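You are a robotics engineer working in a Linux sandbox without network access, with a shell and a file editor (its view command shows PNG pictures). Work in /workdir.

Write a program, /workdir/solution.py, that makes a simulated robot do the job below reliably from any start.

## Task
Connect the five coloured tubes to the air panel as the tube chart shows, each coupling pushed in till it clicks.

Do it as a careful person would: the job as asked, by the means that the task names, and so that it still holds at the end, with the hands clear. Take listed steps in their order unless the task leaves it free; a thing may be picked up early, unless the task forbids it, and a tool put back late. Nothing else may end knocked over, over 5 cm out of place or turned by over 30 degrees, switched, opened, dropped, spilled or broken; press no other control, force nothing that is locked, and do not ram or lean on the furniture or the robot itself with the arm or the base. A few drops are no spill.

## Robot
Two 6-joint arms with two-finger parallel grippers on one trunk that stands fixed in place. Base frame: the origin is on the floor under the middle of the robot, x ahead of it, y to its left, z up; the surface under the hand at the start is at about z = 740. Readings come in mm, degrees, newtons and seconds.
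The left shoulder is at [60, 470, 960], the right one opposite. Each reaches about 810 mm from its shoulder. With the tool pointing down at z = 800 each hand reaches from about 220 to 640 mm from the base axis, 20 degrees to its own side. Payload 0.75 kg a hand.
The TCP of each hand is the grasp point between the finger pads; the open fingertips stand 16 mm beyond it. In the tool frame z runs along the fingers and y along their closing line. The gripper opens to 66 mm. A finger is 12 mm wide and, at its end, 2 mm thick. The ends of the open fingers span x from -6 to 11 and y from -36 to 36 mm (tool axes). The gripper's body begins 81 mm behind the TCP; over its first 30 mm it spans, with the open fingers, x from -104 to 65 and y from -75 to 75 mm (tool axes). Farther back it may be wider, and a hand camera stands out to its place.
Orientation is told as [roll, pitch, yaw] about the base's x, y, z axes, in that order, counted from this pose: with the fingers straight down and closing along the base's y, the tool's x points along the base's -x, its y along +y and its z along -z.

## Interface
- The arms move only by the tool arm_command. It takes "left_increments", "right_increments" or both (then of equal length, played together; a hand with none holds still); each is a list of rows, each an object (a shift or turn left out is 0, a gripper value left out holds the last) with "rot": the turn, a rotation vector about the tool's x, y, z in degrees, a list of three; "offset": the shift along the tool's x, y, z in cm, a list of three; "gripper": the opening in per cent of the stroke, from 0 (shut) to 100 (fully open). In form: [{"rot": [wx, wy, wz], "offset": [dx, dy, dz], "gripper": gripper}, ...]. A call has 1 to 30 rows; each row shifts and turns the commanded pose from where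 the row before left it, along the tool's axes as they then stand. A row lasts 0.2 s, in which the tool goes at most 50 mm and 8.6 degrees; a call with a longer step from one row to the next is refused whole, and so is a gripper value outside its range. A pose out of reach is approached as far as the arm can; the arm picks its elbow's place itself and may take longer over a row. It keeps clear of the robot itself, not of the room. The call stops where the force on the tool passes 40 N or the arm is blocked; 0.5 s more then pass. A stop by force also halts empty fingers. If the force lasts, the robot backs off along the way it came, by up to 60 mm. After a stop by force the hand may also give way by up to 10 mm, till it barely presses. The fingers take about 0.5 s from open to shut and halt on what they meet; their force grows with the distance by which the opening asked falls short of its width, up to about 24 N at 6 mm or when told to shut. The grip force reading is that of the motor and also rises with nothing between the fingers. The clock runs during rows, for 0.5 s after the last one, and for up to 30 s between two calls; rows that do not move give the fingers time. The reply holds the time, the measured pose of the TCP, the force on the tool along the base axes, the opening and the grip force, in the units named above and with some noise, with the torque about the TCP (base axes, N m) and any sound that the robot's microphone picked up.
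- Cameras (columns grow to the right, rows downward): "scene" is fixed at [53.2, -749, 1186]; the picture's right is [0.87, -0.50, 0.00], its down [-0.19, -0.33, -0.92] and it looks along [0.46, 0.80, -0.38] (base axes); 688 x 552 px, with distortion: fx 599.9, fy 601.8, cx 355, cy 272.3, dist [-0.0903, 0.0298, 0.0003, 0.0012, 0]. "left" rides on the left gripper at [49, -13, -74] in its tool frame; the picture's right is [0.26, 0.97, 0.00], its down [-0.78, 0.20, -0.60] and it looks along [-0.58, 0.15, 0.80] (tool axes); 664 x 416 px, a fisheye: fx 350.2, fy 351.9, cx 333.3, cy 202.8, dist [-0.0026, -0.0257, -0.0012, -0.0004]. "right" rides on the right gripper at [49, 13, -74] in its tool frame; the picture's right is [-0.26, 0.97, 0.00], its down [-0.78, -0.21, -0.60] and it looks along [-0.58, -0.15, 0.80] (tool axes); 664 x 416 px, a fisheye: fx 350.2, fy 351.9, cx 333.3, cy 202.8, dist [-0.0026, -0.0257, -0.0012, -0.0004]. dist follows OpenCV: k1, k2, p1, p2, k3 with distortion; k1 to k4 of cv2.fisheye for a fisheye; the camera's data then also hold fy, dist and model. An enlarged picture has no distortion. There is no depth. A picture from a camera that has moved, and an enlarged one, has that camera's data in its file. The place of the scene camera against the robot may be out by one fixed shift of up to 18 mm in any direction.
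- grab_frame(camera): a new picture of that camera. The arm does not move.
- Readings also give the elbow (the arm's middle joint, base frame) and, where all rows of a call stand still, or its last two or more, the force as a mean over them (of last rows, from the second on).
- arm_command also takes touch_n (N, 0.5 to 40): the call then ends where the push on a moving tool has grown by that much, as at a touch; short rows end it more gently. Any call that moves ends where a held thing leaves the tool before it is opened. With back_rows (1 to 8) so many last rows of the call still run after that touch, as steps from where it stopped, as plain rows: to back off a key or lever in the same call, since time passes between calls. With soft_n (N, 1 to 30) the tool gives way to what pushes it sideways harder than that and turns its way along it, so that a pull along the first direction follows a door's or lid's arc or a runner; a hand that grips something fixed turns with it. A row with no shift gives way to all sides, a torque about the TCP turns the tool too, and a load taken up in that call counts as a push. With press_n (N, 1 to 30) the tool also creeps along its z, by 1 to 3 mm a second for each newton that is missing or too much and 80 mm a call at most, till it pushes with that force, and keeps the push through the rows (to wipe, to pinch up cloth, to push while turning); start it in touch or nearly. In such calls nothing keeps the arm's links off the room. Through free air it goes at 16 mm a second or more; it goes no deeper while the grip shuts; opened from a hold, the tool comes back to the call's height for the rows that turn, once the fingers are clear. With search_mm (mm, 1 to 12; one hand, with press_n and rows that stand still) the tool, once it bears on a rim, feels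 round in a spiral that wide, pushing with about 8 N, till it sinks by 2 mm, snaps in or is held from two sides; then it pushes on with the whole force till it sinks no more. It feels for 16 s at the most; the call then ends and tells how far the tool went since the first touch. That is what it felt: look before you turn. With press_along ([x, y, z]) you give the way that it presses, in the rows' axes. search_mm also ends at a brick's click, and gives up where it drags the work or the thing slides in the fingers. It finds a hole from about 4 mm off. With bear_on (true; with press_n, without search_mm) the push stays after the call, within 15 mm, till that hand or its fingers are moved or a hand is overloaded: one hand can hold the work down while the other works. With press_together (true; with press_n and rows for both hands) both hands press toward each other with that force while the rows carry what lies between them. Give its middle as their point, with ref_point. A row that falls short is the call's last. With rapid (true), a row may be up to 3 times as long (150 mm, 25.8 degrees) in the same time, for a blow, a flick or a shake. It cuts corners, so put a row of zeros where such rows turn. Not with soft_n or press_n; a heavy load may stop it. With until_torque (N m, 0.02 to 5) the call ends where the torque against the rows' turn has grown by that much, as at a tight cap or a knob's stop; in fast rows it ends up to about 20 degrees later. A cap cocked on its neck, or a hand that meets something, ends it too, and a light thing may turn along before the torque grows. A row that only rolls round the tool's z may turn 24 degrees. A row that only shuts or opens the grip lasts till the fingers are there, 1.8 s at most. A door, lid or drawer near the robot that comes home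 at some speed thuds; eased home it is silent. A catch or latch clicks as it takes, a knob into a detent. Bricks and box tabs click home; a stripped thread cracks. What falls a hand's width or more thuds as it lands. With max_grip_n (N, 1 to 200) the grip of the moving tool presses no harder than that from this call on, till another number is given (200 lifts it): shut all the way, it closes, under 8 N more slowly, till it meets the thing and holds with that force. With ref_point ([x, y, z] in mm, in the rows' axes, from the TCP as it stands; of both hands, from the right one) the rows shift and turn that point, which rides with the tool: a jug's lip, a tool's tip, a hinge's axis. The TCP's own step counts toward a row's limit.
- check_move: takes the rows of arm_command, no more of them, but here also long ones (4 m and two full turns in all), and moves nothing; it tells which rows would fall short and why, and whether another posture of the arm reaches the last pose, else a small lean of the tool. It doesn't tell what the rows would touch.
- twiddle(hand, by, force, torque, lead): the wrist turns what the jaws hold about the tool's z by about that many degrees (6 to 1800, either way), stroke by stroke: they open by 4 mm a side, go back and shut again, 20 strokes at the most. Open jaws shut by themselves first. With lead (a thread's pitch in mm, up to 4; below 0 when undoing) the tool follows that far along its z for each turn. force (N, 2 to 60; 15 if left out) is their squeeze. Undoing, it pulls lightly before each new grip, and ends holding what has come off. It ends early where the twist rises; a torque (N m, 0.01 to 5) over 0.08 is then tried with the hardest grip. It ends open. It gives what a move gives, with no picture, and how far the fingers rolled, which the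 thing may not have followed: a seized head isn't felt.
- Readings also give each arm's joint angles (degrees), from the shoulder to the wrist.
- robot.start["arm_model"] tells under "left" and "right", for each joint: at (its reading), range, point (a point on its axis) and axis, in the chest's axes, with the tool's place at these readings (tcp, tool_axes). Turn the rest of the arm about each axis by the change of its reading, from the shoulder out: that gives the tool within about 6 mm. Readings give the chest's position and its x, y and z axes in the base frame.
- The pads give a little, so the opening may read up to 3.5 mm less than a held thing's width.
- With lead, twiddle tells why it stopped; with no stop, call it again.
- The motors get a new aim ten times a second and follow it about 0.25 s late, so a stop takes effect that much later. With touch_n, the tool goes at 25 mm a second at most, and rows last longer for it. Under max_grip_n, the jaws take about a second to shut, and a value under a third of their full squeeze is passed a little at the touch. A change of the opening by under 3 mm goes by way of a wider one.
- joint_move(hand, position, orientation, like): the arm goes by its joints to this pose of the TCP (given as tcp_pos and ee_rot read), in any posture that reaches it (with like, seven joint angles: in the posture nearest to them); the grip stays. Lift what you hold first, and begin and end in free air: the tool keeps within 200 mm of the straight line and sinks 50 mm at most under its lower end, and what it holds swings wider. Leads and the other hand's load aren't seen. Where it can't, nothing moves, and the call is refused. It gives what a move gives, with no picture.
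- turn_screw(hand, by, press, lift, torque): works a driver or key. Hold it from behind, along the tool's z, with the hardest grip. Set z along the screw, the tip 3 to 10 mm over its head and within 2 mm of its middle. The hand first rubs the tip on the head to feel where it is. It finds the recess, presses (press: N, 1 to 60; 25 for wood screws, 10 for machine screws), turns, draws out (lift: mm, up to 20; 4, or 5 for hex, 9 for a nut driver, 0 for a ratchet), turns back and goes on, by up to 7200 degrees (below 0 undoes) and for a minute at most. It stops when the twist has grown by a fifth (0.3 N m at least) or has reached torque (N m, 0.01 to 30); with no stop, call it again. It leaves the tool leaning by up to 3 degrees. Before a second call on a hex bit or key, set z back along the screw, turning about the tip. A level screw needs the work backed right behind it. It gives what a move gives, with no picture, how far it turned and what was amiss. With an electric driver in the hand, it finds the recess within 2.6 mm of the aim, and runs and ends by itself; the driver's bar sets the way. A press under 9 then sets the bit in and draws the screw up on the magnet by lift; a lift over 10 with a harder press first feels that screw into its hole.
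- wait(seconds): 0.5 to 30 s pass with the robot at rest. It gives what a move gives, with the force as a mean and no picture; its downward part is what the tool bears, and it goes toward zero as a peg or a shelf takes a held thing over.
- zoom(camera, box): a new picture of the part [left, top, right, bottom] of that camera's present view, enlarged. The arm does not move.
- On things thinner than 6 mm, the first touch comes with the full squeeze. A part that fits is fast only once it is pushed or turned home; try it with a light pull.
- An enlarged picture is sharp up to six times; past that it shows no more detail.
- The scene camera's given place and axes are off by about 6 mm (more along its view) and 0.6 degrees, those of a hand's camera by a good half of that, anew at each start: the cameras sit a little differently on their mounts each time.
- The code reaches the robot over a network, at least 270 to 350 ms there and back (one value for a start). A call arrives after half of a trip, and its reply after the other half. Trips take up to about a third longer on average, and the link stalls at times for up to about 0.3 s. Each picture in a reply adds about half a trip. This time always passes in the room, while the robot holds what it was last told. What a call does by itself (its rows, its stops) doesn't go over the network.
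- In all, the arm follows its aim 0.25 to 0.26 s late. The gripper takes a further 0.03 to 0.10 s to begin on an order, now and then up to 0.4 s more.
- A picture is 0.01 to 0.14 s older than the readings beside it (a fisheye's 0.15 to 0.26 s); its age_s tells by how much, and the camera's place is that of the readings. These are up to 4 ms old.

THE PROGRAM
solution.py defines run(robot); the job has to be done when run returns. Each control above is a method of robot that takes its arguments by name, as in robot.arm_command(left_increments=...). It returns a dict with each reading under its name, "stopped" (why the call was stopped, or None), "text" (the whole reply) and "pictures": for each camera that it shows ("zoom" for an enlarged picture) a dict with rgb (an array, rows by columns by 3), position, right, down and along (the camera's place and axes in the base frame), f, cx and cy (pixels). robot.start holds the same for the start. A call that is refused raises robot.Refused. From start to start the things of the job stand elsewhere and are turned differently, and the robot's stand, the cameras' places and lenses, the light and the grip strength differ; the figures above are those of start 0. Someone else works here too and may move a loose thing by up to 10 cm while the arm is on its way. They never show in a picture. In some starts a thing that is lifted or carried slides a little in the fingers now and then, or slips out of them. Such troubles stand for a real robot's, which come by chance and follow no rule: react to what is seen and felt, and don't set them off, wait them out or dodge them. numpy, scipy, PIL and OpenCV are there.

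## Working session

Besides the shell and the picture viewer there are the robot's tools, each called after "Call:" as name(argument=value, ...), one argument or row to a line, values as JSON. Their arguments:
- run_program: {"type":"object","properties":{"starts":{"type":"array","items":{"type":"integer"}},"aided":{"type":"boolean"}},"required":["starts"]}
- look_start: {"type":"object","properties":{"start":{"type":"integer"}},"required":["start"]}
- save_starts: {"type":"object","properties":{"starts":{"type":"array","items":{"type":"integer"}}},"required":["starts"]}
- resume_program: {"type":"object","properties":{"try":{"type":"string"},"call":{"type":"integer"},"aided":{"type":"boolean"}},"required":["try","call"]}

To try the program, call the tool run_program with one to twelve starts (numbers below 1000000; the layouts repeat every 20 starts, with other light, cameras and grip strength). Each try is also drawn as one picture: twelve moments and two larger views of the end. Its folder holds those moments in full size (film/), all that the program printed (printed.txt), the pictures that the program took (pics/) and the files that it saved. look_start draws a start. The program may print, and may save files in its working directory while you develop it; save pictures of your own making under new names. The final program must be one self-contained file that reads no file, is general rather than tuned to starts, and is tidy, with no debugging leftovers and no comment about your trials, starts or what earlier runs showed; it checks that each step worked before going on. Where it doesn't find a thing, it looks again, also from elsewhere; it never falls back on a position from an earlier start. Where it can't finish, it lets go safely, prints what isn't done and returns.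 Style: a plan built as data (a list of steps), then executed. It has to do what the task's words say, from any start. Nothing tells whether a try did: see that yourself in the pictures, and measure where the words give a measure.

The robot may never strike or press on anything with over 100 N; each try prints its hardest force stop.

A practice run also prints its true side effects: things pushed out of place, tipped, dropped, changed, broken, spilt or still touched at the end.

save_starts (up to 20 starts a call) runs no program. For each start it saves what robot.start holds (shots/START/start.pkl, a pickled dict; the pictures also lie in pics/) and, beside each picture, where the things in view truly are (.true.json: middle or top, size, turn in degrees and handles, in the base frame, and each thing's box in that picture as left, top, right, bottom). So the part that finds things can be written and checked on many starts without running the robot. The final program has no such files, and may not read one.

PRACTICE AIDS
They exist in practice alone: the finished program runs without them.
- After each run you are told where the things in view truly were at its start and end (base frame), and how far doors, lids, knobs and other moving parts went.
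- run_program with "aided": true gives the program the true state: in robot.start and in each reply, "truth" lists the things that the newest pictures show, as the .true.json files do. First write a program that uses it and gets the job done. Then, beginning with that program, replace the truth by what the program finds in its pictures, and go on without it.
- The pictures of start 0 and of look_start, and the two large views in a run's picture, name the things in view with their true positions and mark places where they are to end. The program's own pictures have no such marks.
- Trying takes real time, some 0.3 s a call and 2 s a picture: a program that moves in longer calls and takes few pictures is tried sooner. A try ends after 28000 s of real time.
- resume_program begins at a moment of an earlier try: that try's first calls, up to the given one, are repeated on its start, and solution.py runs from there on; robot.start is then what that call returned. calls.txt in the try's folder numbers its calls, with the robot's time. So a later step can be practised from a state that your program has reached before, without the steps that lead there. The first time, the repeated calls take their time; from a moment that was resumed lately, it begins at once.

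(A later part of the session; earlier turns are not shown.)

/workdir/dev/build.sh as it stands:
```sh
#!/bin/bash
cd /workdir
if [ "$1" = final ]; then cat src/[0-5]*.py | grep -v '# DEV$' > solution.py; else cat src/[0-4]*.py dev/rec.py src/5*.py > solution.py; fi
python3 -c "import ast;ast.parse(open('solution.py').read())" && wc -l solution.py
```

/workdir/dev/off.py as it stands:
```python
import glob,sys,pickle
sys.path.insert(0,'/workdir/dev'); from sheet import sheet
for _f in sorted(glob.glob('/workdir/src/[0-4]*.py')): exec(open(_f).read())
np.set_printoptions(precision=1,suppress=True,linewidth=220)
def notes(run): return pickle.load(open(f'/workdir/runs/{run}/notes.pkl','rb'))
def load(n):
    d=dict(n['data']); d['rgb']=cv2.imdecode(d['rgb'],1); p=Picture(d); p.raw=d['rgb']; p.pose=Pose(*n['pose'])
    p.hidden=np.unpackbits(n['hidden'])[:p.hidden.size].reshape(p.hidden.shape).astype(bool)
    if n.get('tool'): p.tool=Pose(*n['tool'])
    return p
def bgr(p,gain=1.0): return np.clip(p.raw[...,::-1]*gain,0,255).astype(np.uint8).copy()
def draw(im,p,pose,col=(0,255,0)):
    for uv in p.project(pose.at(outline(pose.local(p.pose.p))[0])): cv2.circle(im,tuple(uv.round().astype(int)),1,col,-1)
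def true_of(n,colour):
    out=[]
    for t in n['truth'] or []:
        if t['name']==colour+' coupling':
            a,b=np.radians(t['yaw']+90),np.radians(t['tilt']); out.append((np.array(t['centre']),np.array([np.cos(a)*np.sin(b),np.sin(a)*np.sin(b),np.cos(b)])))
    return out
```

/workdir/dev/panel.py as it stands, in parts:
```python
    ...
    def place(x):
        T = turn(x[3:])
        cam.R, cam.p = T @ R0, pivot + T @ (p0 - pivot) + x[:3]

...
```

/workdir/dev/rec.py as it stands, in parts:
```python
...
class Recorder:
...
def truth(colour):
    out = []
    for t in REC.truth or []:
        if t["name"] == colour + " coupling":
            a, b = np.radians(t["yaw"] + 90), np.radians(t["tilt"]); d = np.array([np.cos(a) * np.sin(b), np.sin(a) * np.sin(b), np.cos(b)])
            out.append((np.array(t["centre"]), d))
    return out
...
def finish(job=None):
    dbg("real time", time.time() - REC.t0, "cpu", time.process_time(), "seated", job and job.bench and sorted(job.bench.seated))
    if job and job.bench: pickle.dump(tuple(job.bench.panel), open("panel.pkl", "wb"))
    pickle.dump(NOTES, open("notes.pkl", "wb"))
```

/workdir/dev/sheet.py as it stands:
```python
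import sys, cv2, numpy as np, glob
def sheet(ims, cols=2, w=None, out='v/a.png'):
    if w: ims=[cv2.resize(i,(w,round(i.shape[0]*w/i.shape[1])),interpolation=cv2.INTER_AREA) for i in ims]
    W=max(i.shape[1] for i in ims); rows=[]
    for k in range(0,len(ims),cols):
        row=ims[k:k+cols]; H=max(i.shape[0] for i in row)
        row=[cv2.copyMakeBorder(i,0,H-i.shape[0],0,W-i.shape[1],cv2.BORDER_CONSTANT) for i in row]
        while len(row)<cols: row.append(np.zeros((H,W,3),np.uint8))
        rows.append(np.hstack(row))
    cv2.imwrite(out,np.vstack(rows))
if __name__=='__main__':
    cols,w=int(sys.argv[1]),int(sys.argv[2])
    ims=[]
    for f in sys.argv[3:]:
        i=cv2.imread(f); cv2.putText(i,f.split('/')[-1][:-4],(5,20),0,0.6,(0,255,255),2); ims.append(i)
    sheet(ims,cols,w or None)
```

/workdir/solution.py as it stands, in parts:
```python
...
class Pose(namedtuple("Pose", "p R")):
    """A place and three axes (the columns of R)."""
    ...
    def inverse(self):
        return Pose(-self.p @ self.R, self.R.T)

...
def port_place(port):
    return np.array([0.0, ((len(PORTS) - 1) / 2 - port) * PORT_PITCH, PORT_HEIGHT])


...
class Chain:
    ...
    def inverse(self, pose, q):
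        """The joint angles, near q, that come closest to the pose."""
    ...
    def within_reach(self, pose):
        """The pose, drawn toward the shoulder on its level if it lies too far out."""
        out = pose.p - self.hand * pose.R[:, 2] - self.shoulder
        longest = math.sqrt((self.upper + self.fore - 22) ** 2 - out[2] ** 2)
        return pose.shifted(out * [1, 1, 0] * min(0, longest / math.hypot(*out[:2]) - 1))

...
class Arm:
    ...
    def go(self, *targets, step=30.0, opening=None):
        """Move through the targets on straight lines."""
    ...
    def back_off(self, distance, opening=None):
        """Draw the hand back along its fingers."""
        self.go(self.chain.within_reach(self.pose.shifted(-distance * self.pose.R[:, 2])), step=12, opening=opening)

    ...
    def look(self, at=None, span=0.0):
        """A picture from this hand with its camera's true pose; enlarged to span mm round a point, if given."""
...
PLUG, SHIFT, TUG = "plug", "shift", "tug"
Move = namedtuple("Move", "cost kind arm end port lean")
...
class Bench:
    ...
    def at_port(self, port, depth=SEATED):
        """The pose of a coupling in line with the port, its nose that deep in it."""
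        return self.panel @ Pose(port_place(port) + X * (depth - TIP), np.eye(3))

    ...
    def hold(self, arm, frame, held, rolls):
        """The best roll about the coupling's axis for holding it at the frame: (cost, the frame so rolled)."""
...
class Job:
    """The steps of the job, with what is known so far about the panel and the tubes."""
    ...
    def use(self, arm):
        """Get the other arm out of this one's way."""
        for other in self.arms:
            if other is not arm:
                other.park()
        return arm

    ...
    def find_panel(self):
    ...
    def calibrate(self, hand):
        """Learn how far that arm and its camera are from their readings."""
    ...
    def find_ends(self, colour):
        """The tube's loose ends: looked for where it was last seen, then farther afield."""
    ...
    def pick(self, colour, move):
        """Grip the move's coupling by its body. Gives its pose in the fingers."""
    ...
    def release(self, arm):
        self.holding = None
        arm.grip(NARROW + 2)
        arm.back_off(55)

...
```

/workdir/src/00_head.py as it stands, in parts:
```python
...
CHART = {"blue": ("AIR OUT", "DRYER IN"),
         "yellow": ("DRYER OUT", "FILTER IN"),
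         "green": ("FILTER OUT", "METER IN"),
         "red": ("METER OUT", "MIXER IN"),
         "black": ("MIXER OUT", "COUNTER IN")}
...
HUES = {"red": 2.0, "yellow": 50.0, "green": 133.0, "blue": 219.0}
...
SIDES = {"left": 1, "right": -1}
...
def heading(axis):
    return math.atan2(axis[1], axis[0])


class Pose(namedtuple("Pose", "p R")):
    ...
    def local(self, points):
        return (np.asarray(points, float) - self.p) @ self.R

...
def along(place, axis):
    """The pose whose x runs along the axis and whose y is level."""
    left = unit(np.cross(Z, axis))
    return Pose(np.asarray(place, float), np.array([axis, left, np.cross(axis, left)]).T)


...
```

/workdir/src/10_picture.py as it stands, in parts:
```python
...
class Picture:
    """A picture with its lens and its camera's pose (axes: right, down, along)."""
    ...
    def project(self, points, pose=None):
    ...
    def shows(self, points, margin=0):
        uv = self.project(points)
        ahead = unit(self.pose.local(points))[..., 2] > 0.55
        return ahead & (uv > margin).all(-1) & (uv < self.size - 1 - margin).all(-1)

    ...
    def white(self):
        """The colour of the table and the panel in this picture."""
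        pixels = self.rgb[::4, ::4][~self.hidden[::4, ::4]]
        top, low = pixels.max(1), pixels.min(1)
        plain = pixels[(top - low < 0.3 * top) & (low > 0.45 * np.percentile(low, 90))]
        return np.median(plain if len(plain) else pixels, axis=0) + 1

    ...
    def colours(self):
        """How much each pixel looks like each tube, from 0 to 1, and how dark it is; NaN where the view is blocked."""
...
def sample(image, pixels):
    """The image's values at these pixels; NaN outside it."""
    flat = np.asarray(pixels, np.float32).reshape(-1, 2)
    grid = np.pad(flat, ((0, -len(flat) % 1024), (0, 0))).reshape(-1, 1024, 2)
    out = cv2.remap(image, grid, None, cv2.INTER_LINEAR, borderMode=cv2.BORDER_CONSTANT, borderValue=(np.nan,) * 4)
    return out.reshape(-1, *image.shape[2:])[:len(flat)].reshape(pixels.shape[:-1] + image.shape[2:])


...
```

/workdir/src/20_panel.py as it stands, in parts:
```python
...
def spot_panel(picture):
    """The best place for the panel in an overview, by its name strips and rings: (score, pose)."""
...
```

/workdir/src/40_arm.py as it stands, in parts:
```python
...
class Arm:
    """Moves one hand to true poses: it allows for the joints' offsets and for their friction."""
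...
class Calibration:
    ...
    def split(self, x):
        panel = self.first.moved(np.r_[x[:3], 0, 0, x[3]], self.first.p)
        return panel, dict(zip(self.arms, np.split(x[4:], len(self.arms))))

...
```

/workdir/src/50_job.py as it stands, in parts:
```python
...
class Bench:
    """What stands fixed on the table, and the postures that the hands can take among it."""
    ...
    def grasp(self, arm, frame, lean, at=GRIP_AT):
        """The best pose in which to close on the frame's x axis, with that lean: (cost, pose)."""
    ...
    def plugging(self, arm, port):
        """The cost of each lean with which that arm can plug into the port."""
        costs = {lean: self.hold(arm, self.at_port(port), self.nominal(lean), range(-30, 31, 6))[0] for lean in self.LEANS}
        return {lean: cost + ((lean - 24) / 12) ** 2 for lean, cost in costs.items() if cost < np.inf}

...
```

View /workdir/v/a.png

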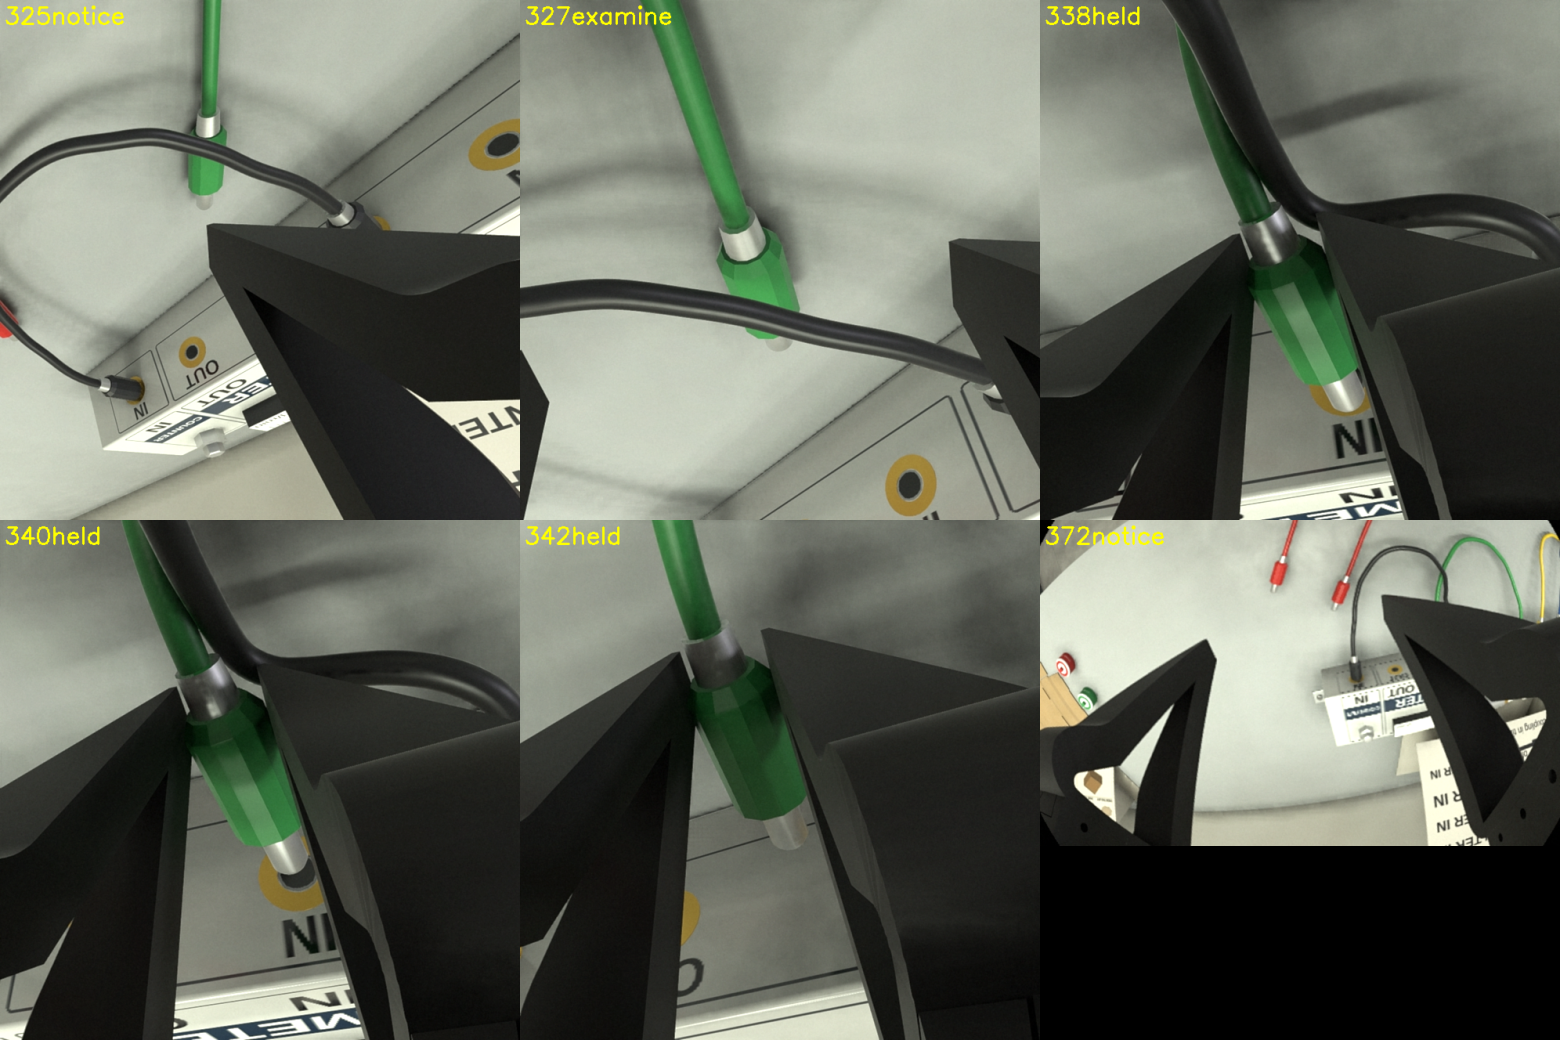

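```bash
cd /workdir; ls shots | tr '\n' ' '; ls shots/0 shots/0/pics; python3 - <<'E'
import pickle,json,numpy as np
s=pickle.load(open('shots/0/start.pkl','rb'))
print(s['arm_model']['left']['range'])
t=json.load(open('shots/0/pics/000_scene.true.json'))
for x in (t if isinstance(t,list) else t['things'])[:30]: print(x)
E
grep -E "MOVE|examined" runs/013_start0/dbg.txt | cut -c1-150
```

```text
0 1 10 11 12 13 14 15 16 17 18 19 2 3 4 5 6 7 8 9 shots/0:
pics
start.pkl

shots/0/pics:
000_left.json
000_left.png
000_left.true.json
000_right.json
000_right.png
000_right.true.json
000_scene.json
000_scene.png
000_scene.true.json
[[-175.0, 175.0], [-104.0, 70.0], [0.0, 0.0], [2.0, 178.0], [-175.0, 175.0], [-105.0, 126.0], [-175.0, 175.0]]
{'name': 'blue tube', 'centre': [387.0, 95.0, 744.0], 'corners': [[329.0, 71.0, 743.0], [463.0, 49.0, 748.0], [468.0, 129.0, 748.0], [342.0, 127.0, 743.0]], 'top_z': 748.0, 'box': [237, 296, 328, 334]}
{'name': 'blue coupling', 'centre': [491.0, 128.0, 748.0], 'size': [16.0, 16.0, 49.0], 'yaw': -94.0, 'tilt': 90, 'foot_top_z': [740.0, 756.0], 'box': [310, 290, 336, 301]}
{'name': 'blue coupling', 'centre': [485.0, 48.0, 748.0], 'size': [16.0, 16.0, 49.0], 'yaw': -94.0, 'tilt': 90, 'foot_top_z': [740.0, 756.0], 'box': [327, 307, 355, 319]}
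{'name': 'yellow tube', 'centre': [300.0, -130.0, 745.0], 'corners': [[245.0, -107.0, 743.0], [257.0, -174.0, 743.0], [388.0, -143.0, 750.0], [362.0, -64.0, 748.0]], 'top_z': 750.0, 'box': [235, 359, 346, 427]}
{'name': 'yellow coupling', 'centre': [383.0, -56.0, 748.0], 'size': [16.0, 16.0, 49.0], 'yaw': -70.0, 'tilt': 90, 'foot_top_z': [740.0, 756.0], 'box': [301, 347, 327, 364]}
{'name': 'yellow coupling', 'centre': [409.0, -136.0, 749.0], 'size': [16.0, 16.0, 49.0], 'yaw': -72.0, 'tilt': 87, 'foot_top_z': [739.0, 758.0], 'box': [343, 367, 370, 384]}
{'name': 'green tube', 'centre': [402.0, 328.0, 744.0], 'corners': [[342.0, 335.0, 743.0], [447.0, 252.0, 748.0], [490.0, 320.0, 748.0], [377.0, 380.0, 743.0]], 'top_z': 748.0, 'box': [206, 260, 279, 280]}
{'name': 'green coupling', 'centre': [509.0, 308.0, 748.0], 'size': [16.0, 16.0, 49.0], 'yaw': -122.0, 'tilt': 90, 'foot_top_z': [740.0, 756.0], 'box': [278, 258, 302, 266]}
{'name': 'green coupling', 'centre': [466.0, 240.0, 748.0], 'size': [16.0, 16.0, 49.0], 'yaw': -122.0, 'tilt': 90, 'foot_top_z': [740.0, 756.0], 'box': [272, 272, 298, 281]}
{'name': 'red tube', 'centre': [333.0, -274.0, 744.0], 'corners': [[275.0, -274.0, 743.0], [378.0, -350.0, 748.0], [421.0, -283.0, 748.0], [309.0, -223.0, 743.0]], 'top_z': 748.0, 'box': [302, 426, 429, 480]}
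{'name': 'red coupling', 'centre': [440.0, -295.0, 748.0], 'size': [16.0, 16.0, 49.0], 'yaw': -123.0, 'tilt': 90, 'foot_top_z': [740.0, 756.0], 'box': [424, 422, 465, 437]}
{'name': 'red coupling', 'centre': [397.0, -362.0, 748.0], 'size': [16.0, 16.0, 49.0], 'yaw': -123.0, 'tilt': 90, 'foot_top_z': [740.0, 756.0], 'box': [428, 466, 474, 482]}
{'name': 'black tube', 'centre': [394.0, -121.0, 744.0], 'corners': [[339.0, -145.0, 743.0], [471.0, -165.0, 748.0], [475.0, -85.0, 748.0], [347.0, -88.0, 743.0]], 'top_z': 748.0, 'box': [297, 347, 405, 398]}
{'name': 'black coupling', 'centre': [497.0, -86.0, 748.0], 'size': [16.0, 16.0, 49.0], 'yaw': -93.0, 'tilt': 90, 'foot_top_z': [740.0, 756.0], 'box': [375, 338, 405, 352]}
{'name': 'black coupling', 'centre': [494.0, -166.0, 748.0], 'size': [16.0, 16.0, 49.0], 'yaw': -93.0, 'tilt': 90, 'foot_top_z': [740.0, 756.0], 'box': [402, 362, 434, 377]}
[40] MOVE blue plug left [496.8 123.6 746.3] port 0 lean 24 cost 0.00
[44]   examined [-57.6 177.8   6.6] err [ 5.9 -4.  -1.4] 0 pitch 0 head -4 share 0.87 score 1.00
[77] MOVE blue plug left [492.2  69.  746.5] port 2 lean 24 cost 0.00
[81]   examined [-62.2 124.    8.1] err [ 5.  -2.8  0. ] 1 pitch -1 head -30 share 0.90 score 1.00
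[116] MOVE yellow plug right [ 411.9 -139.8  750.8] port 3 lean 24 cost 1.91
[120]   examined [-141.3  -86.7    9.8] err [ 3.1 -4.2  0.7] 6 pitch -3 head 18 share 0.87 score 1.00
[157] MOVE yellow plug left [444.1 181.4 748.5] port 1 lean 24 cost 0.00
[161]   examined [-110.6  236.4    7.4] err [ 4.1 -3.2 -0.7] 1 pitch 0 head 53 share 0.77 score 1.00
[197] MOVE black plug right [499.5 -89.4 746.4] port 6 lean 24 cost 0.00
[201]   examined [-52.4 -35.4   7.4] err [ 5.2 -4.2 -0.6] 0 pitch 0 head -2 share 0.76 score 0.94
[236] MOVE black plug right [ 488.9 -258.4  746.3] port 9 lean 24 cost 0.09
[240]   examined [ -63.1 -205.8    9.2] err [ 2.8 -3.6  1.1] 1 pitch -1 head -29 share 0.77 score 0.94
[277] MOVE green plug left [516.8 305.7 744.6] port 4 lean 24 cost 2.05
[281]   examined [-39.5 359.2   6.7] err [ 6.7 -2.7 -1.3] 1 pitch -1 head -32 share 0.57 score 0.88
[323] MOVE green plug right [ 472.5 -161.7  746.2] port 7 lean 24 cost 2.39
[327]   examined [ -77.8 -109.1    8. ] err [ 4.4 -4.8 -0. ] 2 pitch -2 head -40 share 0.48 score 0.66
[372] MOVE red plug right [ 442.7 -297.8  746.5] port 5 lean 24 cost 0.00
[376]   examined [-108.6 -246.5    7.7] err [ 4.1 -5.1 -0.3] 1 pitch 0 head -33 share 0.79 score 0.94
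[379] MOVE red plug right [ 398.8 -365.1  746.3] port 8 lean 24 cost 0.12
[383]   examined [-152.5 -313.5    7.8] err [ 3.  -4.9 -0.3] 1 pitch -1 head -33 share 0.91 score 1.00
[418] MOVE red plug right [ 491.2 -125.8  748. ] port 5 lean 20 cost 3.16
[422]   examined [-62.  -71.7   9.2] err [ 3.5 -3.5  1.2] 1 pitch -1 head 28 share 0.90 score 0.98
```

```bash
cd /workdir; grep "real time" runs/013_start0/dbg.txt; cat > dev/t21.py <<'E'
exec(open('dev/off.py').read())
import json
def dbg(*a): pass
exec(open('src/50_job.py').read().split('# ---------------------------------------------------------------- the job')[0])
class R: pass
L={}
for S in range(20):
    s=pickle.load(open(f'shots/{S}/start.pkl','rb')); r=R(); r.start=s
    arms=[Arm(r,h) for h in SIDES]
    sc,panel=spot_panel(Picture(s['pictures']['scene']))
    b=Bench(arms,panel)
    T={}
    for cam in ('scene','left','right'):
        t=json.load(open(f'shots/{S}/pics/000_{cam}.true.json')); t=t if isinstance(t,list) else t['things']
        for x in t: T[(x['name'],tuple(x['centre']))]=x
    reach={a.hand:[p for p in range(10) if b.plugging(a,p)] for a in arms}
    out=[]
    L[S]=dict(panel=tuple(panel),ends={})
    for c in CHART:
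        ends=true_of({'truth':list(T.values())},c); txt=[]
        L[S]['ends'][c]=ends
        for p,d in sorted(ends,key=lambda e:-e[0][1]):
            if d[0]<0: d=-d
            l=panel.local(p); who=''.join(a.hand[0].upper() for a in arms if min(b.grasp(a,along(p,d),le)[0] for le in b.LEANS)<9)
            txt.append(f"{l[0]:.0f},{l[1]:.0f}{who}")
        out.append((-np.mean([e[0][1] for e in ends]) if ends else 0,c[:3]+' '+'/'.join(txt)))
    print(S,panel.p[:2].round(),round(math.degrees(heading(panel.R[:,0]))),'L<=',max(reach['left']),'R>=',min(reach['right']),' | '.join(o for _,o in sorted(out)))
pickle.dump(L,open('dev/layouts.pkl','wb'))
E
python3 dev/t21.py
```

```text
[456] real time 527.31 cpu 27.19 seated [0, 1, 2, 3, 4, 5, 6, 7, 8, 9]
0 [538. -62.] 0 L<= 5 R>= 2 gre -28,370L/-72,302L | blu -46,190L/-52,110LR | yel -154,6LR/-128,-74R | bla -40,-24R/-44,-104R | red -98,-232R/-140,-300R
1 [540. -35.] 0 L<= 5 R>= 3 gre -73,233L/-53,155L | blu -151,150LR/-102,71LR | bla -68,-2LR/-50,-80R | yel -57,-122R/-46,-201R | red -138,-279R/-99,-349R
2 [552. -48.] 0 L<= 5 R>= 3 gre -94,294L/-88,214L | blu -154,142LR/-154,62LR | bla -50,116L/-62,36LR | yel -94,-126R/-102,-204R | red -62,-292R/-86,-368R
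3 [550. -55.] 0 L<= 5 R>= 2 gre -105,347L/-100,267L | blu -53,197L/-72,119L | bla -103,39LR/-122,-38LR | yel -77,-126R/-68,-205R | red -69,-313R/-39,-387R
4 [542.  25.] 0 L<= 6 R>= 4 gre -166,313L/-144,237L | blu -76,133L/-72,53LR | bla -58,15LR/-58,-65LR | yel -76,-104LR/-98,-181R | red -96,-251R/-68,-326R
5 [482. -85.] 0 L<= 5 R>= 1 gre -112,288L/-94,210LR | blu -82,168LR/-78,88LR | bla -54,22LR/-88,-51LR | yel -108,-103R/-110,-183R | red -84,-270R/-40,-337R
6 [540.  50.] 0 L<= 7 R>= 4 gre -52,359L/-71,281L | bla -40,113L/-71,39L | blu -163,101L/-158,21LR | yel -64,-86LR/-90,-161LR | red -164,-137LR/-149,-216R
7 [ 548. -125.] 0 L<= 3 R>= 1 gre -40,377L/-50,298L | blu -72,242L/-68,163LR | bla -68,90LR/-52,11R | yel -78,-91R/-72,-171R | red -182,-123R/-186,-207R
8 [478. -75.] 0 L<= 5 R>= 1 gre -96,365L/-126,291L | blu -68,219L/-84,140LR | bla -54,16LR/-28,-60R | yel -52,-105R/-46,-186R | red -136,-299R/-158,-327R
9 [562. -82.] 0 L<= 4 R>= 2 gre -10,362L/-50,294L | blu -84,202L/-96,122LR | bla -60,-18R/-68,-98R | yel -102,-136R/-108,-216R | red -124,-322R/-86,-392R
10 [530. -95.] 0 L<= 4 R>= 1 gre -13,314L/-51,244L | blu -93,192LR/-74,114LR | bla -50,50LR/-46,-31R | yel -112,-13R/-99,-98R | red -56,-297R/-107,-359R
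11 [558.  30.] 0 L<= 6 R>= 4 gre -102,334L/-54,273L | blu -34,161L/-128,124L | bla -102,16L/-140,-51LR | yel -52,-31LR/-74,-108LR | red -116,-189R/-140,-265R
12 [522.   5.] 0 L<= 6 R>= 3 gre -24,387L/20,320 | blu -46,169L/-22,93L | bla -68,34LR/-66,-45LR | yel -44,-113R/-36,-192R | red -12,-326R/6,-404R
13 [505. -35.] 0 L<= 6 R>= 2 gre -91,336L/-105,257L | blu -140,74LR/-142,-6LR | bla -57,59LR/-72,-20LR | yel -103,-122R/-84,-199R | red -133,-304R/-113,-382R
14 [550.  19.] 2 L<= 6 R>= 4 gre -38,326L/-43,247L | blu -167,68LR/-177,-34LR | bla -109,27LR/-112,-53LR | yel -74,-94R/-62,-174R | red -44,-322R/-18,-398R
15 [498.  10.] 0 L<= 6 R>= 3 gre -114,330L/-126,251L | blu -118,156LR/-70,89LR | bla -98,-68LR/-98,-93LR | yel -98,-132R/-54,-198R | red -86,-285R/-76,-364R
16 [492. -22.] 0 L<= 6 R>= 2 gre -12,312L/-42,238L | blu -100,158L/-96,78LR | bla -94,-6LR/-72,-66R | yel -100,-182R/-102,-208R | red -38,-252R/-56,-330R
17 [538. -96.] 2 L<= 4 R>= 1 gre -94,323L/-88,242L | blu -51,185L/-48,106LR | bla -77,26LR/-101,-49R | yel -99,-104R/-102,-184R | red -163,-235R/-140,-311R
18 [ 540. -165.] 0 L<= 3 R>= 0 gre -19,416L/-2,338L | blu -81,235LR/-68,156LR | bla -69,-5R/-41,-80R | yel -150,-97R/-103,-160R | red -146,-265R/-109,-336R
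19 [485. -15.] 0 L<= 6 R>= 2 gre -46,409L/-33,330L | blu -82,236L/-87,156L | bla -60,52LR/-46,-27LR | yel -119,-90R/-104,-106R | red -42,-251R/-54,-323R
```

```bash
cd /workdir; cat > dev/mk.sh <<'E'
#!/bin/bash
# build an experiment: dev build + an extra file that redefines run
cd /workdir; dev/build.sh >/dev/null; cat $1 >> solution.py; python3 -c "import ast;ast.parse(open('solution.py').read())" && echo built
E
chmod +x dev/mk.sh; cat > dev/exp3.py <<'E'

def run(robot):
    robot = Recorder(robot)
    job = Job(robot)
    try:
        job.find_panel(); job.calibrate("left"); job.calibrate("right")
        B = job.bench; panel = B.panel
        def state(tag, colour, arm, held):
            r = robot.grab_frame(camera="scene")
            T = truth(colour); h = (arm.pose @ held).p
            T.sort(key=lambda t: np.linalg.norm(t[0] - h))
            off = h - T[0][0]
            out = None
            if len(T) > 1:
                c, d = T[1]; out = panel.local(c + [4.5, -3.5, 0])
                dbg(tag, "hand", panel.local(h), "free", out, "axis", d * 100, "heading", math.degrees(heading(d)))
            else: dbg(tag, "hand", panel.local(h), "free not seen")
            return out
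        for colour, port, other in (("yellow", 3, 1), ("black", 6, 9)):
            job.last_seen[colour] = -100
            ends = job.find_ends(colour)
            end = (max if port < other else min)(ends, key=lambda e: e.place[1])
            arm = job.use(job.arms[1])
            move = Move(0, PLUG, arm, end, port, 24)
            held = job.pick(colour, move)
            seat = B.hold(arm, B.at_port(port), held, range(-30, 31, 3))[1]
            def at(x, y, z):
                return arm.chain.within_reach(Pose(panel.at([x, y, z]), seat.R) @ held.inverse())
            y0, y1 = port_place(port)[1], port_place(other)[1]
            if colour == "yellow":
                arm.back_off(45); arm.go(at(-100, -100, 330)); arm.go(at(-100, -480, 330))
                state("hang", colour, arm, held)
                for z in (260, 220, 180, 140, 100, 60, 12):
                    arm.go(at(-100, -480, z)); state("T0", colour, arm, held)
                job.release(arm)
                continue
            arm.back_off(45); arm.go(at(-100, y0, 330))
            state("hang", colour, arm, held)
            arm.look(); 
            for z in (270, 240, 200, 160, 120, 80, 40):
                arm.go(at(-70, y0, z)); state("T0", colour, arm, held)
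            for name, path in (("T1", [(-40, y1, 330), (-40, y1, 240), (-70, y1 + 30, 190), (-100, y1 + 80, 130), (-100, y0, 80), (-70, y0, 40), (-20, y0, 40)]),
                               ("T2", [(-40, y1 + 40, 330), (-40, y1 + 40, 240), (-100, y1 + 40, 170), (-140, y1 + 70, 110), (-120, y0, 70), (-70, y0, 40), (-20, y0, 40)]),
                               ("T3", [(-60, y1, 330), (-60, y1, 240), (-60, y1 + 55, 190), (-60, y1 + 110, 130), (-60, y0, 80), (-70, y0, 40), (-20, y0, 40)])):
                arm.go(at(-70, y0, 40), at(-70, y0, 330))
                for p in path:
                    arm.go(at(*p), step=15); state(name, colour, arm, held)
    except Exception:
        dbg(traceback.format_exc())
    finish(job)
E
dev/mk.sh dev/exp3.py
```

```text
built
```

Call:
run_program(
  starts=[0],
  aided=true,
)

```text
start 0: the program ran to its end; ended at 204 s after 136 calls; force stops 0; side effects: al black tube a is still touched; picture: runs/014_start0/film.png
truly, at the start (base frame, mm): blue tube middle [387.0, 95.0, 744.0]; blue coupling middle [491.0, 128.0, 748.0], turned -94.0 degrees; blue coupling middle [485.0, 48.0, 748.0], turned -94.0 degrees; yellow tube middle [300.0, -130.0, 745.0]; yellow coupling middle [383.0, -56.0, 748.0], turned -70.0 degrees; yellow coupling middle [409.0, -136.0, 749.0], turned -72.0 degrees; green tube middle [402.0, 328.0, 744.0]; green coupling middle [509.0, 308.0, 748.0], turned -122.0 degrees; green coupling middle [466.0, 240.0, 748.0], turned -122.0 degrees; red tube middle [333.0, -274.0, 744.0]; red coupling middle [440.0, -295.0, 748.0], turned -123.0 degrees; red coupling middle [397.0, -362.0, 748.0], turned -123.0 degrees; black tube middle [394.0, -121.0, 744.0]; black coupling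 middle [497.0, -86.0, 748.0], turned -93.0 degrees; black coupling middle [494.0, -166.0, 748.0], turned -93.0 degrees
truly, at the end (base frame, mm): blue tube middle [387.0, 95.0, 744.0]; blue coupling middle [491.0, 128.0, 748.0], turned -94.0 degrees; blue coupling middle [485.0, 48.0, 748.0], turned -94.0 degrees; yellow tube middle [354.0, -489.0, 744.0]; yellow coupling middle [456.0, -448.0, 748.0], turned -89.0 degrees; yellow coupling middle [455.0, -529.0, 748.0], turned -89.0 degrees; green tube middle [402.0, 328.0, 744.0]; green coupling middle [509.0, 308.0, 748.0], turned -122.0 degrees; green coupling middle [466.0, 240.0, 748.0], turned -122.0 degrees; red tube middle [332.0, -270.0, 744.0]; red coupling middle [445.0, -274.0, 748.0], turned -115.0 degrees; red coupling middle [397.0, -362.0, 748.0], turned -123.0 degrees; black tube middle [399.0, -172.0, 757.0]; black coupling middle [529.0, -132.0, 779.0], turned -90.0 degrees; black coupling middle [429.0, -299.0, 749.0], turned -143.0 degrees; tube chart middle [806.0, -18.0, 903.0], turned -96.0 degrees
```

```bash
cd /workdir; grep -E "hang|T[0-3] |Trace|Error" runs/014_start0/dbg.txt | cut -c1-170; python3 dev/sheet.py 4 400 $(ls runs/014_start0/pics/*scene.png | sed -n '2p;4p;6p;8p;10p;13p;15p;17p')
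```

```text
[43] hang hand [ -99.8 -481.3  327.5] free [-212.8 -406.4   70.9] axis [-23.9  36.8  89.9] heading 123.00
[45] T0 hand [-100.6 -479.6  260.6] free [-183.8 -405.3   22.9] axis [-6.3 51.1 85.7] heading 97.00
[47] T0 hand [ -99.5 -479.5  219.4] free [-176.8 -392.3   20.9] axis [19.9 61.1 76.6] heading 72.00
[49] T0 hand [ -99.1 -479.8  179.2] free [-180.8 -395.3   16.9] axis [36.3 71.2 60.2] heading 63.00
[51] T0 hand [ -99.6 -478.7  141.9] free [-133.9 -352.2   10.9] axis [66.1 68.4 30.9] heading 46.00
[53] T0 hand [-101.  -480.2  100.4] free [ -97.8 -387.1   10.9] axis [93.  19.8 30.9] heading 12.00
[55] T0 hand [ -99.7 -481.3   59.7] free [ -91.8 -396.1    7.9] axis [99.9  3.5  0. ] heading 2.00
[57] T0 hand [ -98.4 -480.2   13.7] free [ -92.8 -398.1    7.9] axis [100.    1.7   0. ] heading 1.00
[73] hang hand [-102.8  -81.8  332.1] free [-162.3 -164.3  100.9] axis [  4.9 -55.7  82.9] heading -85.00
[76] T0 hand [-69.9 -86.8 269.3] free [-163.4 -140.3   22.9] axis [ -7.3 -41.6  90.6] heading -100.00
[78] T0 hand [-70.1 -81.6 240.6] free [-170.4 -141.3   22.9] axis [ -0.  -51.5  85.7] heading -90.00
[80] T0 hand [-69.5 -82.1 199.6] free [-136.3 -177.2   15.9] axis [ 22.9 -79.7  55.9] heading -74.00
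[82] T0 hand [-69.7 -82.3 160. ] free [-123.3 -187.2   11.9] axis [ 49.5 -79.2  35.8] heading -58.00
[84] T0 hand [-68.5 -83.3 120.1] free [ -56.3 -155.    10.9] axis [ 93.5 -19.9  29.2] heading -12.00
[86] T0 hand [-69.9 -82.   80.6] free [ -56.4 -136.     7.9] axis [99.  13.9  0. ] heading 8.00
[88] T0 hand [-70.1 -82.1  39.7] free [ -57.4 -133.     7.9] axis [98.2 19.1  0. ] heading 11.00
[92] T1 hand [ -41.1 -250.9  331.9] free [-118.  -307.2   83.9] axis [ -4.4 -42.   90.6] heading -96.00
[94] T1 hand [ -39.1 -247.5  239.2] free [-118.  -311.2   21.9] axis [  7.6 -53.9  83.9] heading -82.00
[96] T1 hand [ -70.1 -215.9  191.4] free [-131.  -307.2   16.9] axis [ 37.  -69.6  61.6] heading -62.00
[98] T1 hand [ -99.  -167.9  130.4] free [-134.  -300.2    9.9] axis [ 67.7 -70.1  22.5] heading -46.00
[100] T1 hand [-100.3  -84.2   78.1] free [-136.1 -245.2    7.9] axis [ 76.6 -64.2   3.5] heading -40.00
[102] T1 hand [-70.8 -82.7  38.9] free [-136.1 -245.2    7.9] axis [ 74.3 -66.9   3.5] heading -42.00
[104] T1 hand [-22.  -81.3  39.9] free [-145.1 -252.2    8.9] axis [ 45.3 -88.9   7. ] heading -63.00
[108] T2 hand [ -40.8 -210.   330. ] free [-136.1 -265.2   78.9] axis [ -8.4 -36.5  92.7] heading -103.00
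[110] T2 hand [ -38.4 -209.   240.2] free [-116.1 -278.2   21.9] axis [  8.5 -53.8  83.9] heading -81.00
[112] T2 hand [ -99.3 -206.9  171.6] free [-131.  -301.2   13.9] axis [ 59.6 -66.2  45.4] heading -48.00
[114] T2 hand [-139.5 -178.6  109.2] free [-146.  -289.2    8.9] axis [ 90.4 -42.2   7. ] heading -25.00
[116] T2 hand [-119.5  -82.9   70.5] free [-151.1 -235.2    7.9] axis [ 81.9 -57.3   3.5] heading -35.00
[118] T2 hand [-70.2 -81.6  39.2] free [-146.2 -233.2    8.9] axis [ 71.8 -69.4   5.2] heading -44.00
[120] T2 hand [-22.2 -81.5  40.1] free [-153.1 -240.2    8.9] axis [ 42.2 -90.5   5.2] heading -65.00
[124] T3 hand [ -60.  -250.3  331.8] free [-127.  -287.2   79.9] axis [ -5.3 -43.5  89.9] heading -97.00
[126] T3 hand [ -60.3 -247.9  238.2] free [-131.  -308.2   21.9] axis [ 12.6 -54.5  82.9] heading -77.00
[128] T3 hand [ -58.3 -191.   192.9] free [-131.  -297.2   16.9] axis [ 22.6 -78.7  57.4] heading -74.00
[130] T3 hand [ -59.3 -138.8  129.6] free [-131.  -290.2    9.9] axis [ 45.9 -86.4  20.8] heading -62.00
[132] T3 hand [-60.  -82.8  79.1] free [-115.1 -246.1    8.9] axis [ 69.3 -71.8   7. ] heading -46.00
[134] T3 hand [-70.8 -83.3  38.2] free [-112.1 -241.1    8.9] axis [ 77.6 -62.8   5.2] heading -39.00
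[136] T3 hand [-22.4 -81.2  40.2] free [-120.1 -249.2    8.9] axis [ 60.  -79.6   8.7] heading -53.00
```

View /workdir/v/a.png

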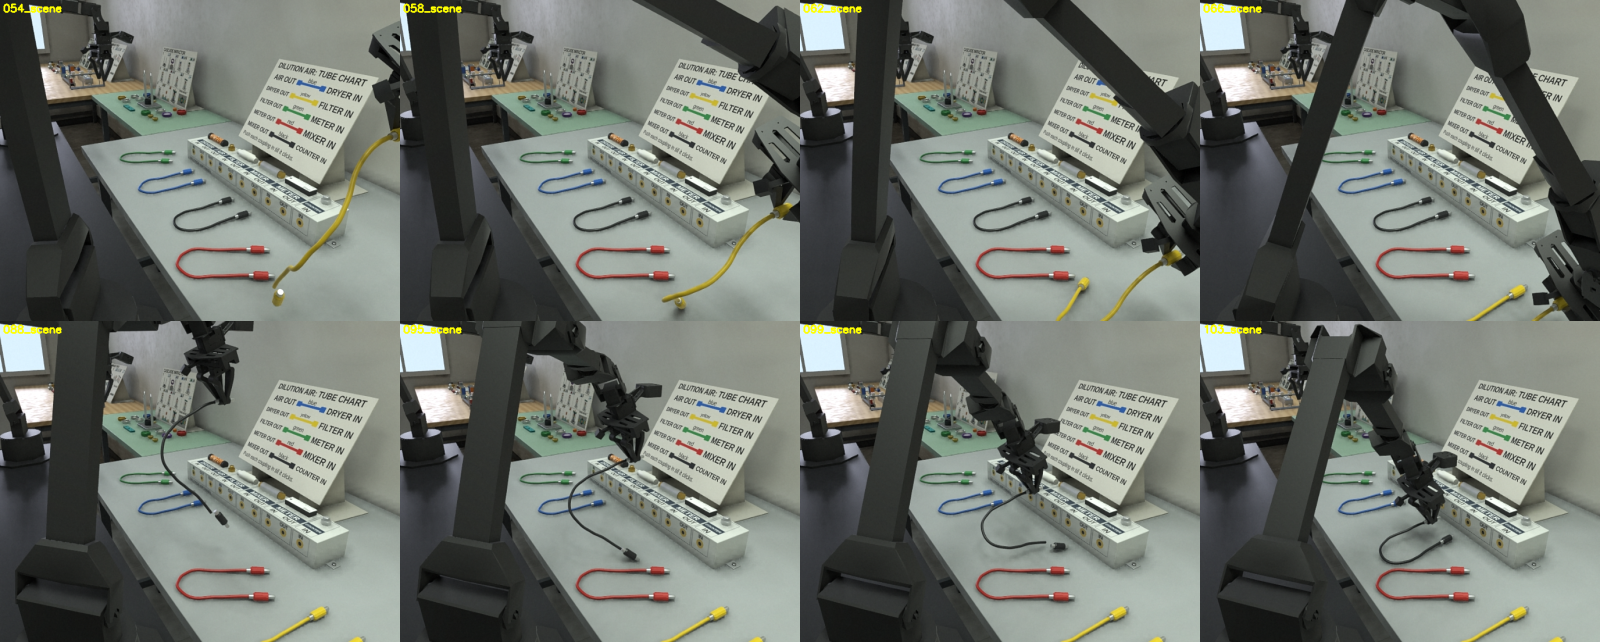

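```bash
cd /workdir; cat > dev/t22.py <<'E'
exec(open('dev/off.py').read())
L=pickle.load(open('dev/layouts.pkl','rb')); ims=[]
for S in (0,4,5,7,9,12,18,19):
    s=pickle.load(open(f'shots/{S}/start.pkl','rb')); panel=Pose(*L[S]['panel'])
    x,y=np.meshgrid(np.arange(160,-400,-2.5),np.arange(900,-900,-2.5),indexing='ij')
    pts=panel.at(np.stack([x,y,0*x],-1)); im=np.zeros(x.shape+(3,),np.float32)
    for cam in ('left','right','scene'):
        p=Picture(s['pictures'][cam]); v=sample(p.rgb,p.project(pts)); ok=p.shows(pts)&np.isfinite(v[...,0])&((v.max(-1)>60)|(im.max(-1)==0)); im[ok]=v[ok]
    im=np.clip(im[...,::-1]*1.2,0,255).astype(np.uint8).copy()
    for yy in range(-800,801,200): cv2.putText(im,str(yy),(int((900-yy)/2.5)-10,215),0,0.4,(0,255,255),1); cv2.line(im,(int((900-yy)/2.5),195),(int((900-yy)/2.5),205),(0,255,255))
    cv2.line(im,(0,164),(720,164),(0,0,255)); cv2.putText(im,f"{S} {panel.p[:2].round()}",(5,20),0,0.6,(0,255,255),2); ims.append(im)
sheet(ims,2)
E
python3 dev/t22.py
```

```text
(no output)
```

View /workdir/v/a.png

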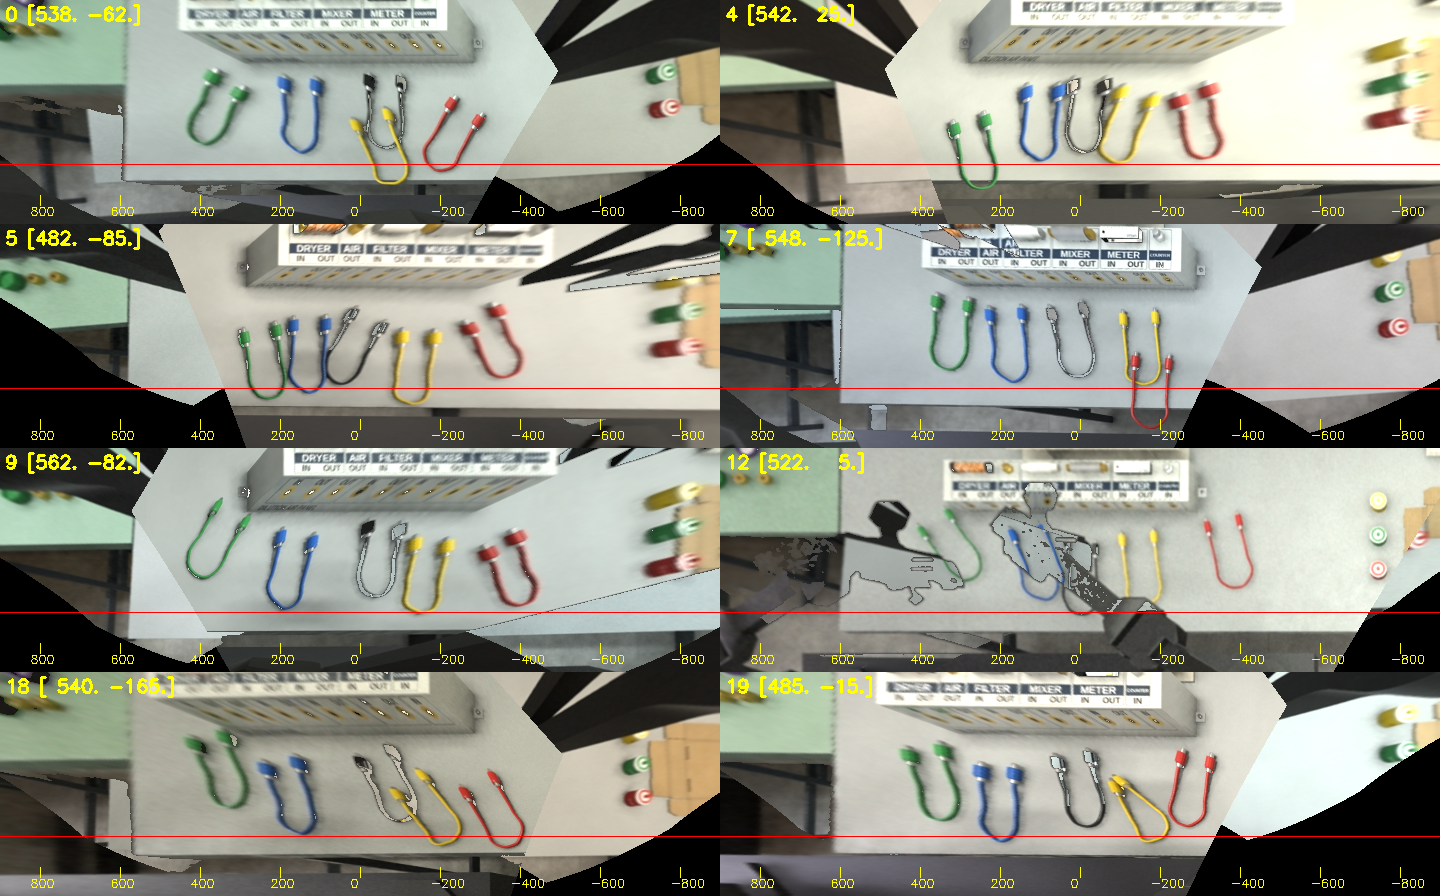

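```bash
cd /workdir; cat > dev/t20.py <<'E'
exec(open('dev/off.py').read())
N=notes('013_start0')
ims=[]
for n in N:
    if n['n'] in (279,281,291):
        p=load(n); im=bgr(p,1.2); 
        if 'frame' in n: draw(im,p,Pose(*n['frame']),(255,0,255))
        if 'new' in n: draw(im,p,p.tool@Pose(*n['new']),(255,0,255))
        g=np.nan_to_num(p.colours['green'],nan=0.3); ims+=[im,cv2.cvtColor((g*255).astype(np.uint8),cv2.COLOR_GRAY2BGR)]
        hsv=cv2.cvtColor(p.rgb/p.white(),cv2.COLOR_RGB2HSV); m=g>0.35
        print(n['n'],p.white(),np.percentile(hsv[m],[5,50,95],axis=0).T.round(2).tolist())
sheet(ims[::2]+ims[1::2],3,450)
E
python3 dev/t20.py
```

```text
279 [145.9 155.7 151.8] [[127.76, 130.78, 133.17], [0.35, 0.5, 0.55], [0.56, 0.78, 0.9]]
281 [129.1 138.8 134.4] [[128.08, 131.08, 133.79], [0.38, 0.52, 0.56], [0.62, 0.82, 0.88]]
291 [123.7 132.4 126.9] [[128.51, 131.29, 136.99], [0.36, 0.48, 0.63], [0.37, 0.69, 0.95]]
```

View /workdir/v/a.png

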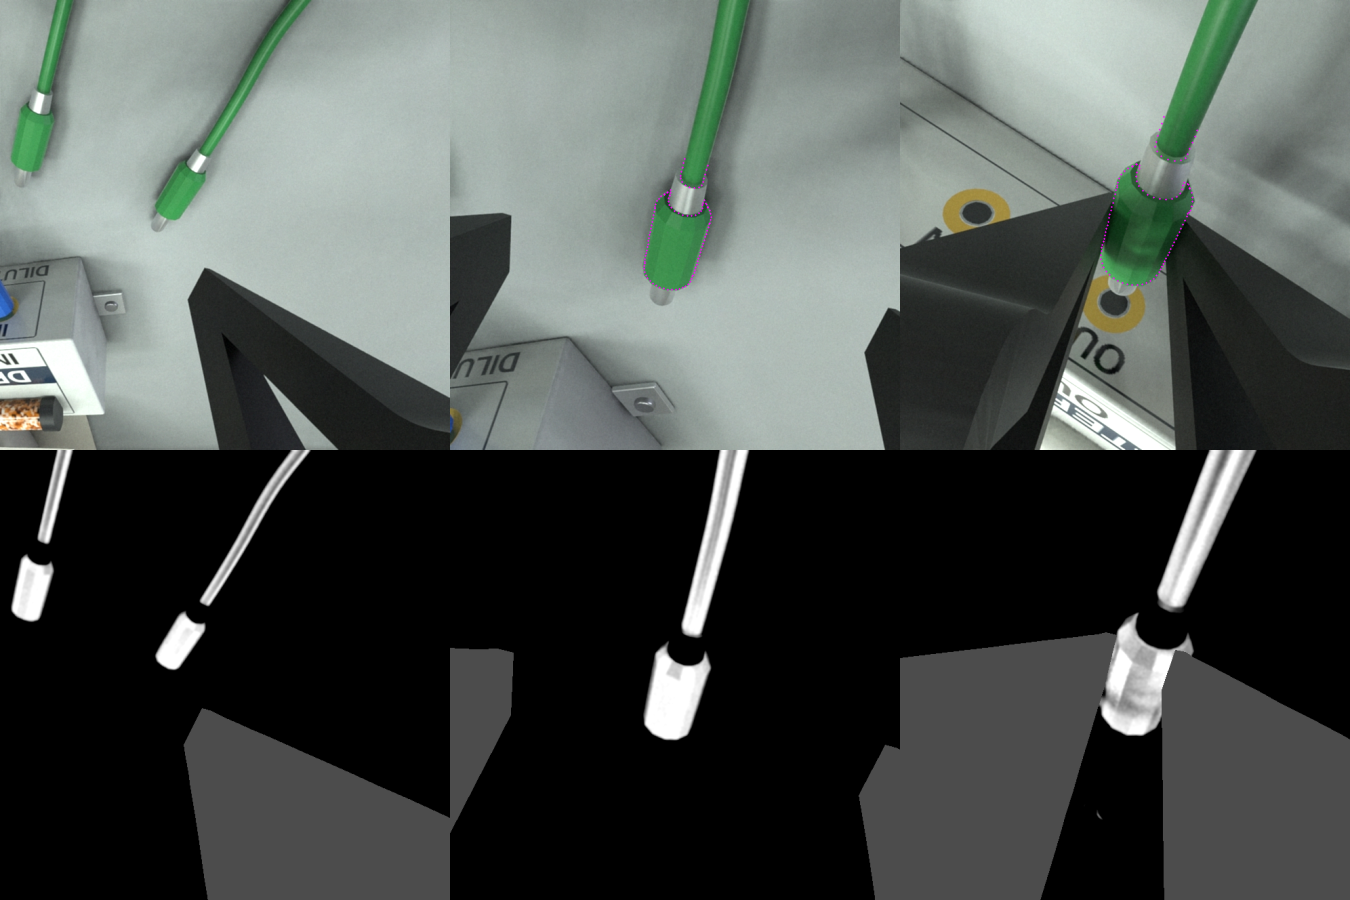

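```bash
cd /workdir; cat > dev/t23.py <<'E'
exec(open('dev/off.py').read())
import json,collections
D=collections.defaultdict(list)
for S in range(20):
    s=pickle.load(open(f'shots/{S}/start.pkl','rb'))
    for cam in ('scene','left','right'):
        p=Picture(s['pictures'][cam]); t=json.load(open(f'shots/{S}/pics/000_{cam}.true.json')); t=t if isinstance(t,list) else t['things']
        hue,sat,val=np.moveaxis(cv2.cvtColor(p.rgb/p.white(),cv2.COLOR_RGB2HSV),2,0); ch=sat*val/(val+0.15)
        for x in t:
            c=x['name'].split()[0]
            if x['name'].endswith('coupling') and c in HUES:
                l,tp,r,b=x['box']; sl=np.s_[max(tp,0):b,max(l,0):r]
                m=(np.abs((hue[sl]-HUES[c]+180)%360-180)<30)&(ch[sl]>0.15)
                if m.sum()>70:
                    k=m&(ch[sl]>=np.percentile(ch[sl][m],60))
                    D[c,cam!='scene'].append((np.median(ch[sl][k]),np.median((hue[sl][k]-HUES[c]+180)%360-180),np.median(val[sl][k])))
np.set_printoptions(precision=2)
for k,v in sorted(D.items()): print(k,len(v),np.percentile(v,[0,10,50,90,100],axis=0).T.round(2).tolist())
E
python3 dev/t23.py
```

```text
Traceback (most recent call last):
  File "/workdir/dev/t23.py", line 12, in <module>
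    l,tp,r,b=x['box']; sl=np.s_[max(tp,0):b,max(l,0):r]
             ~^^^^^^^
KeyError: 'box'
```

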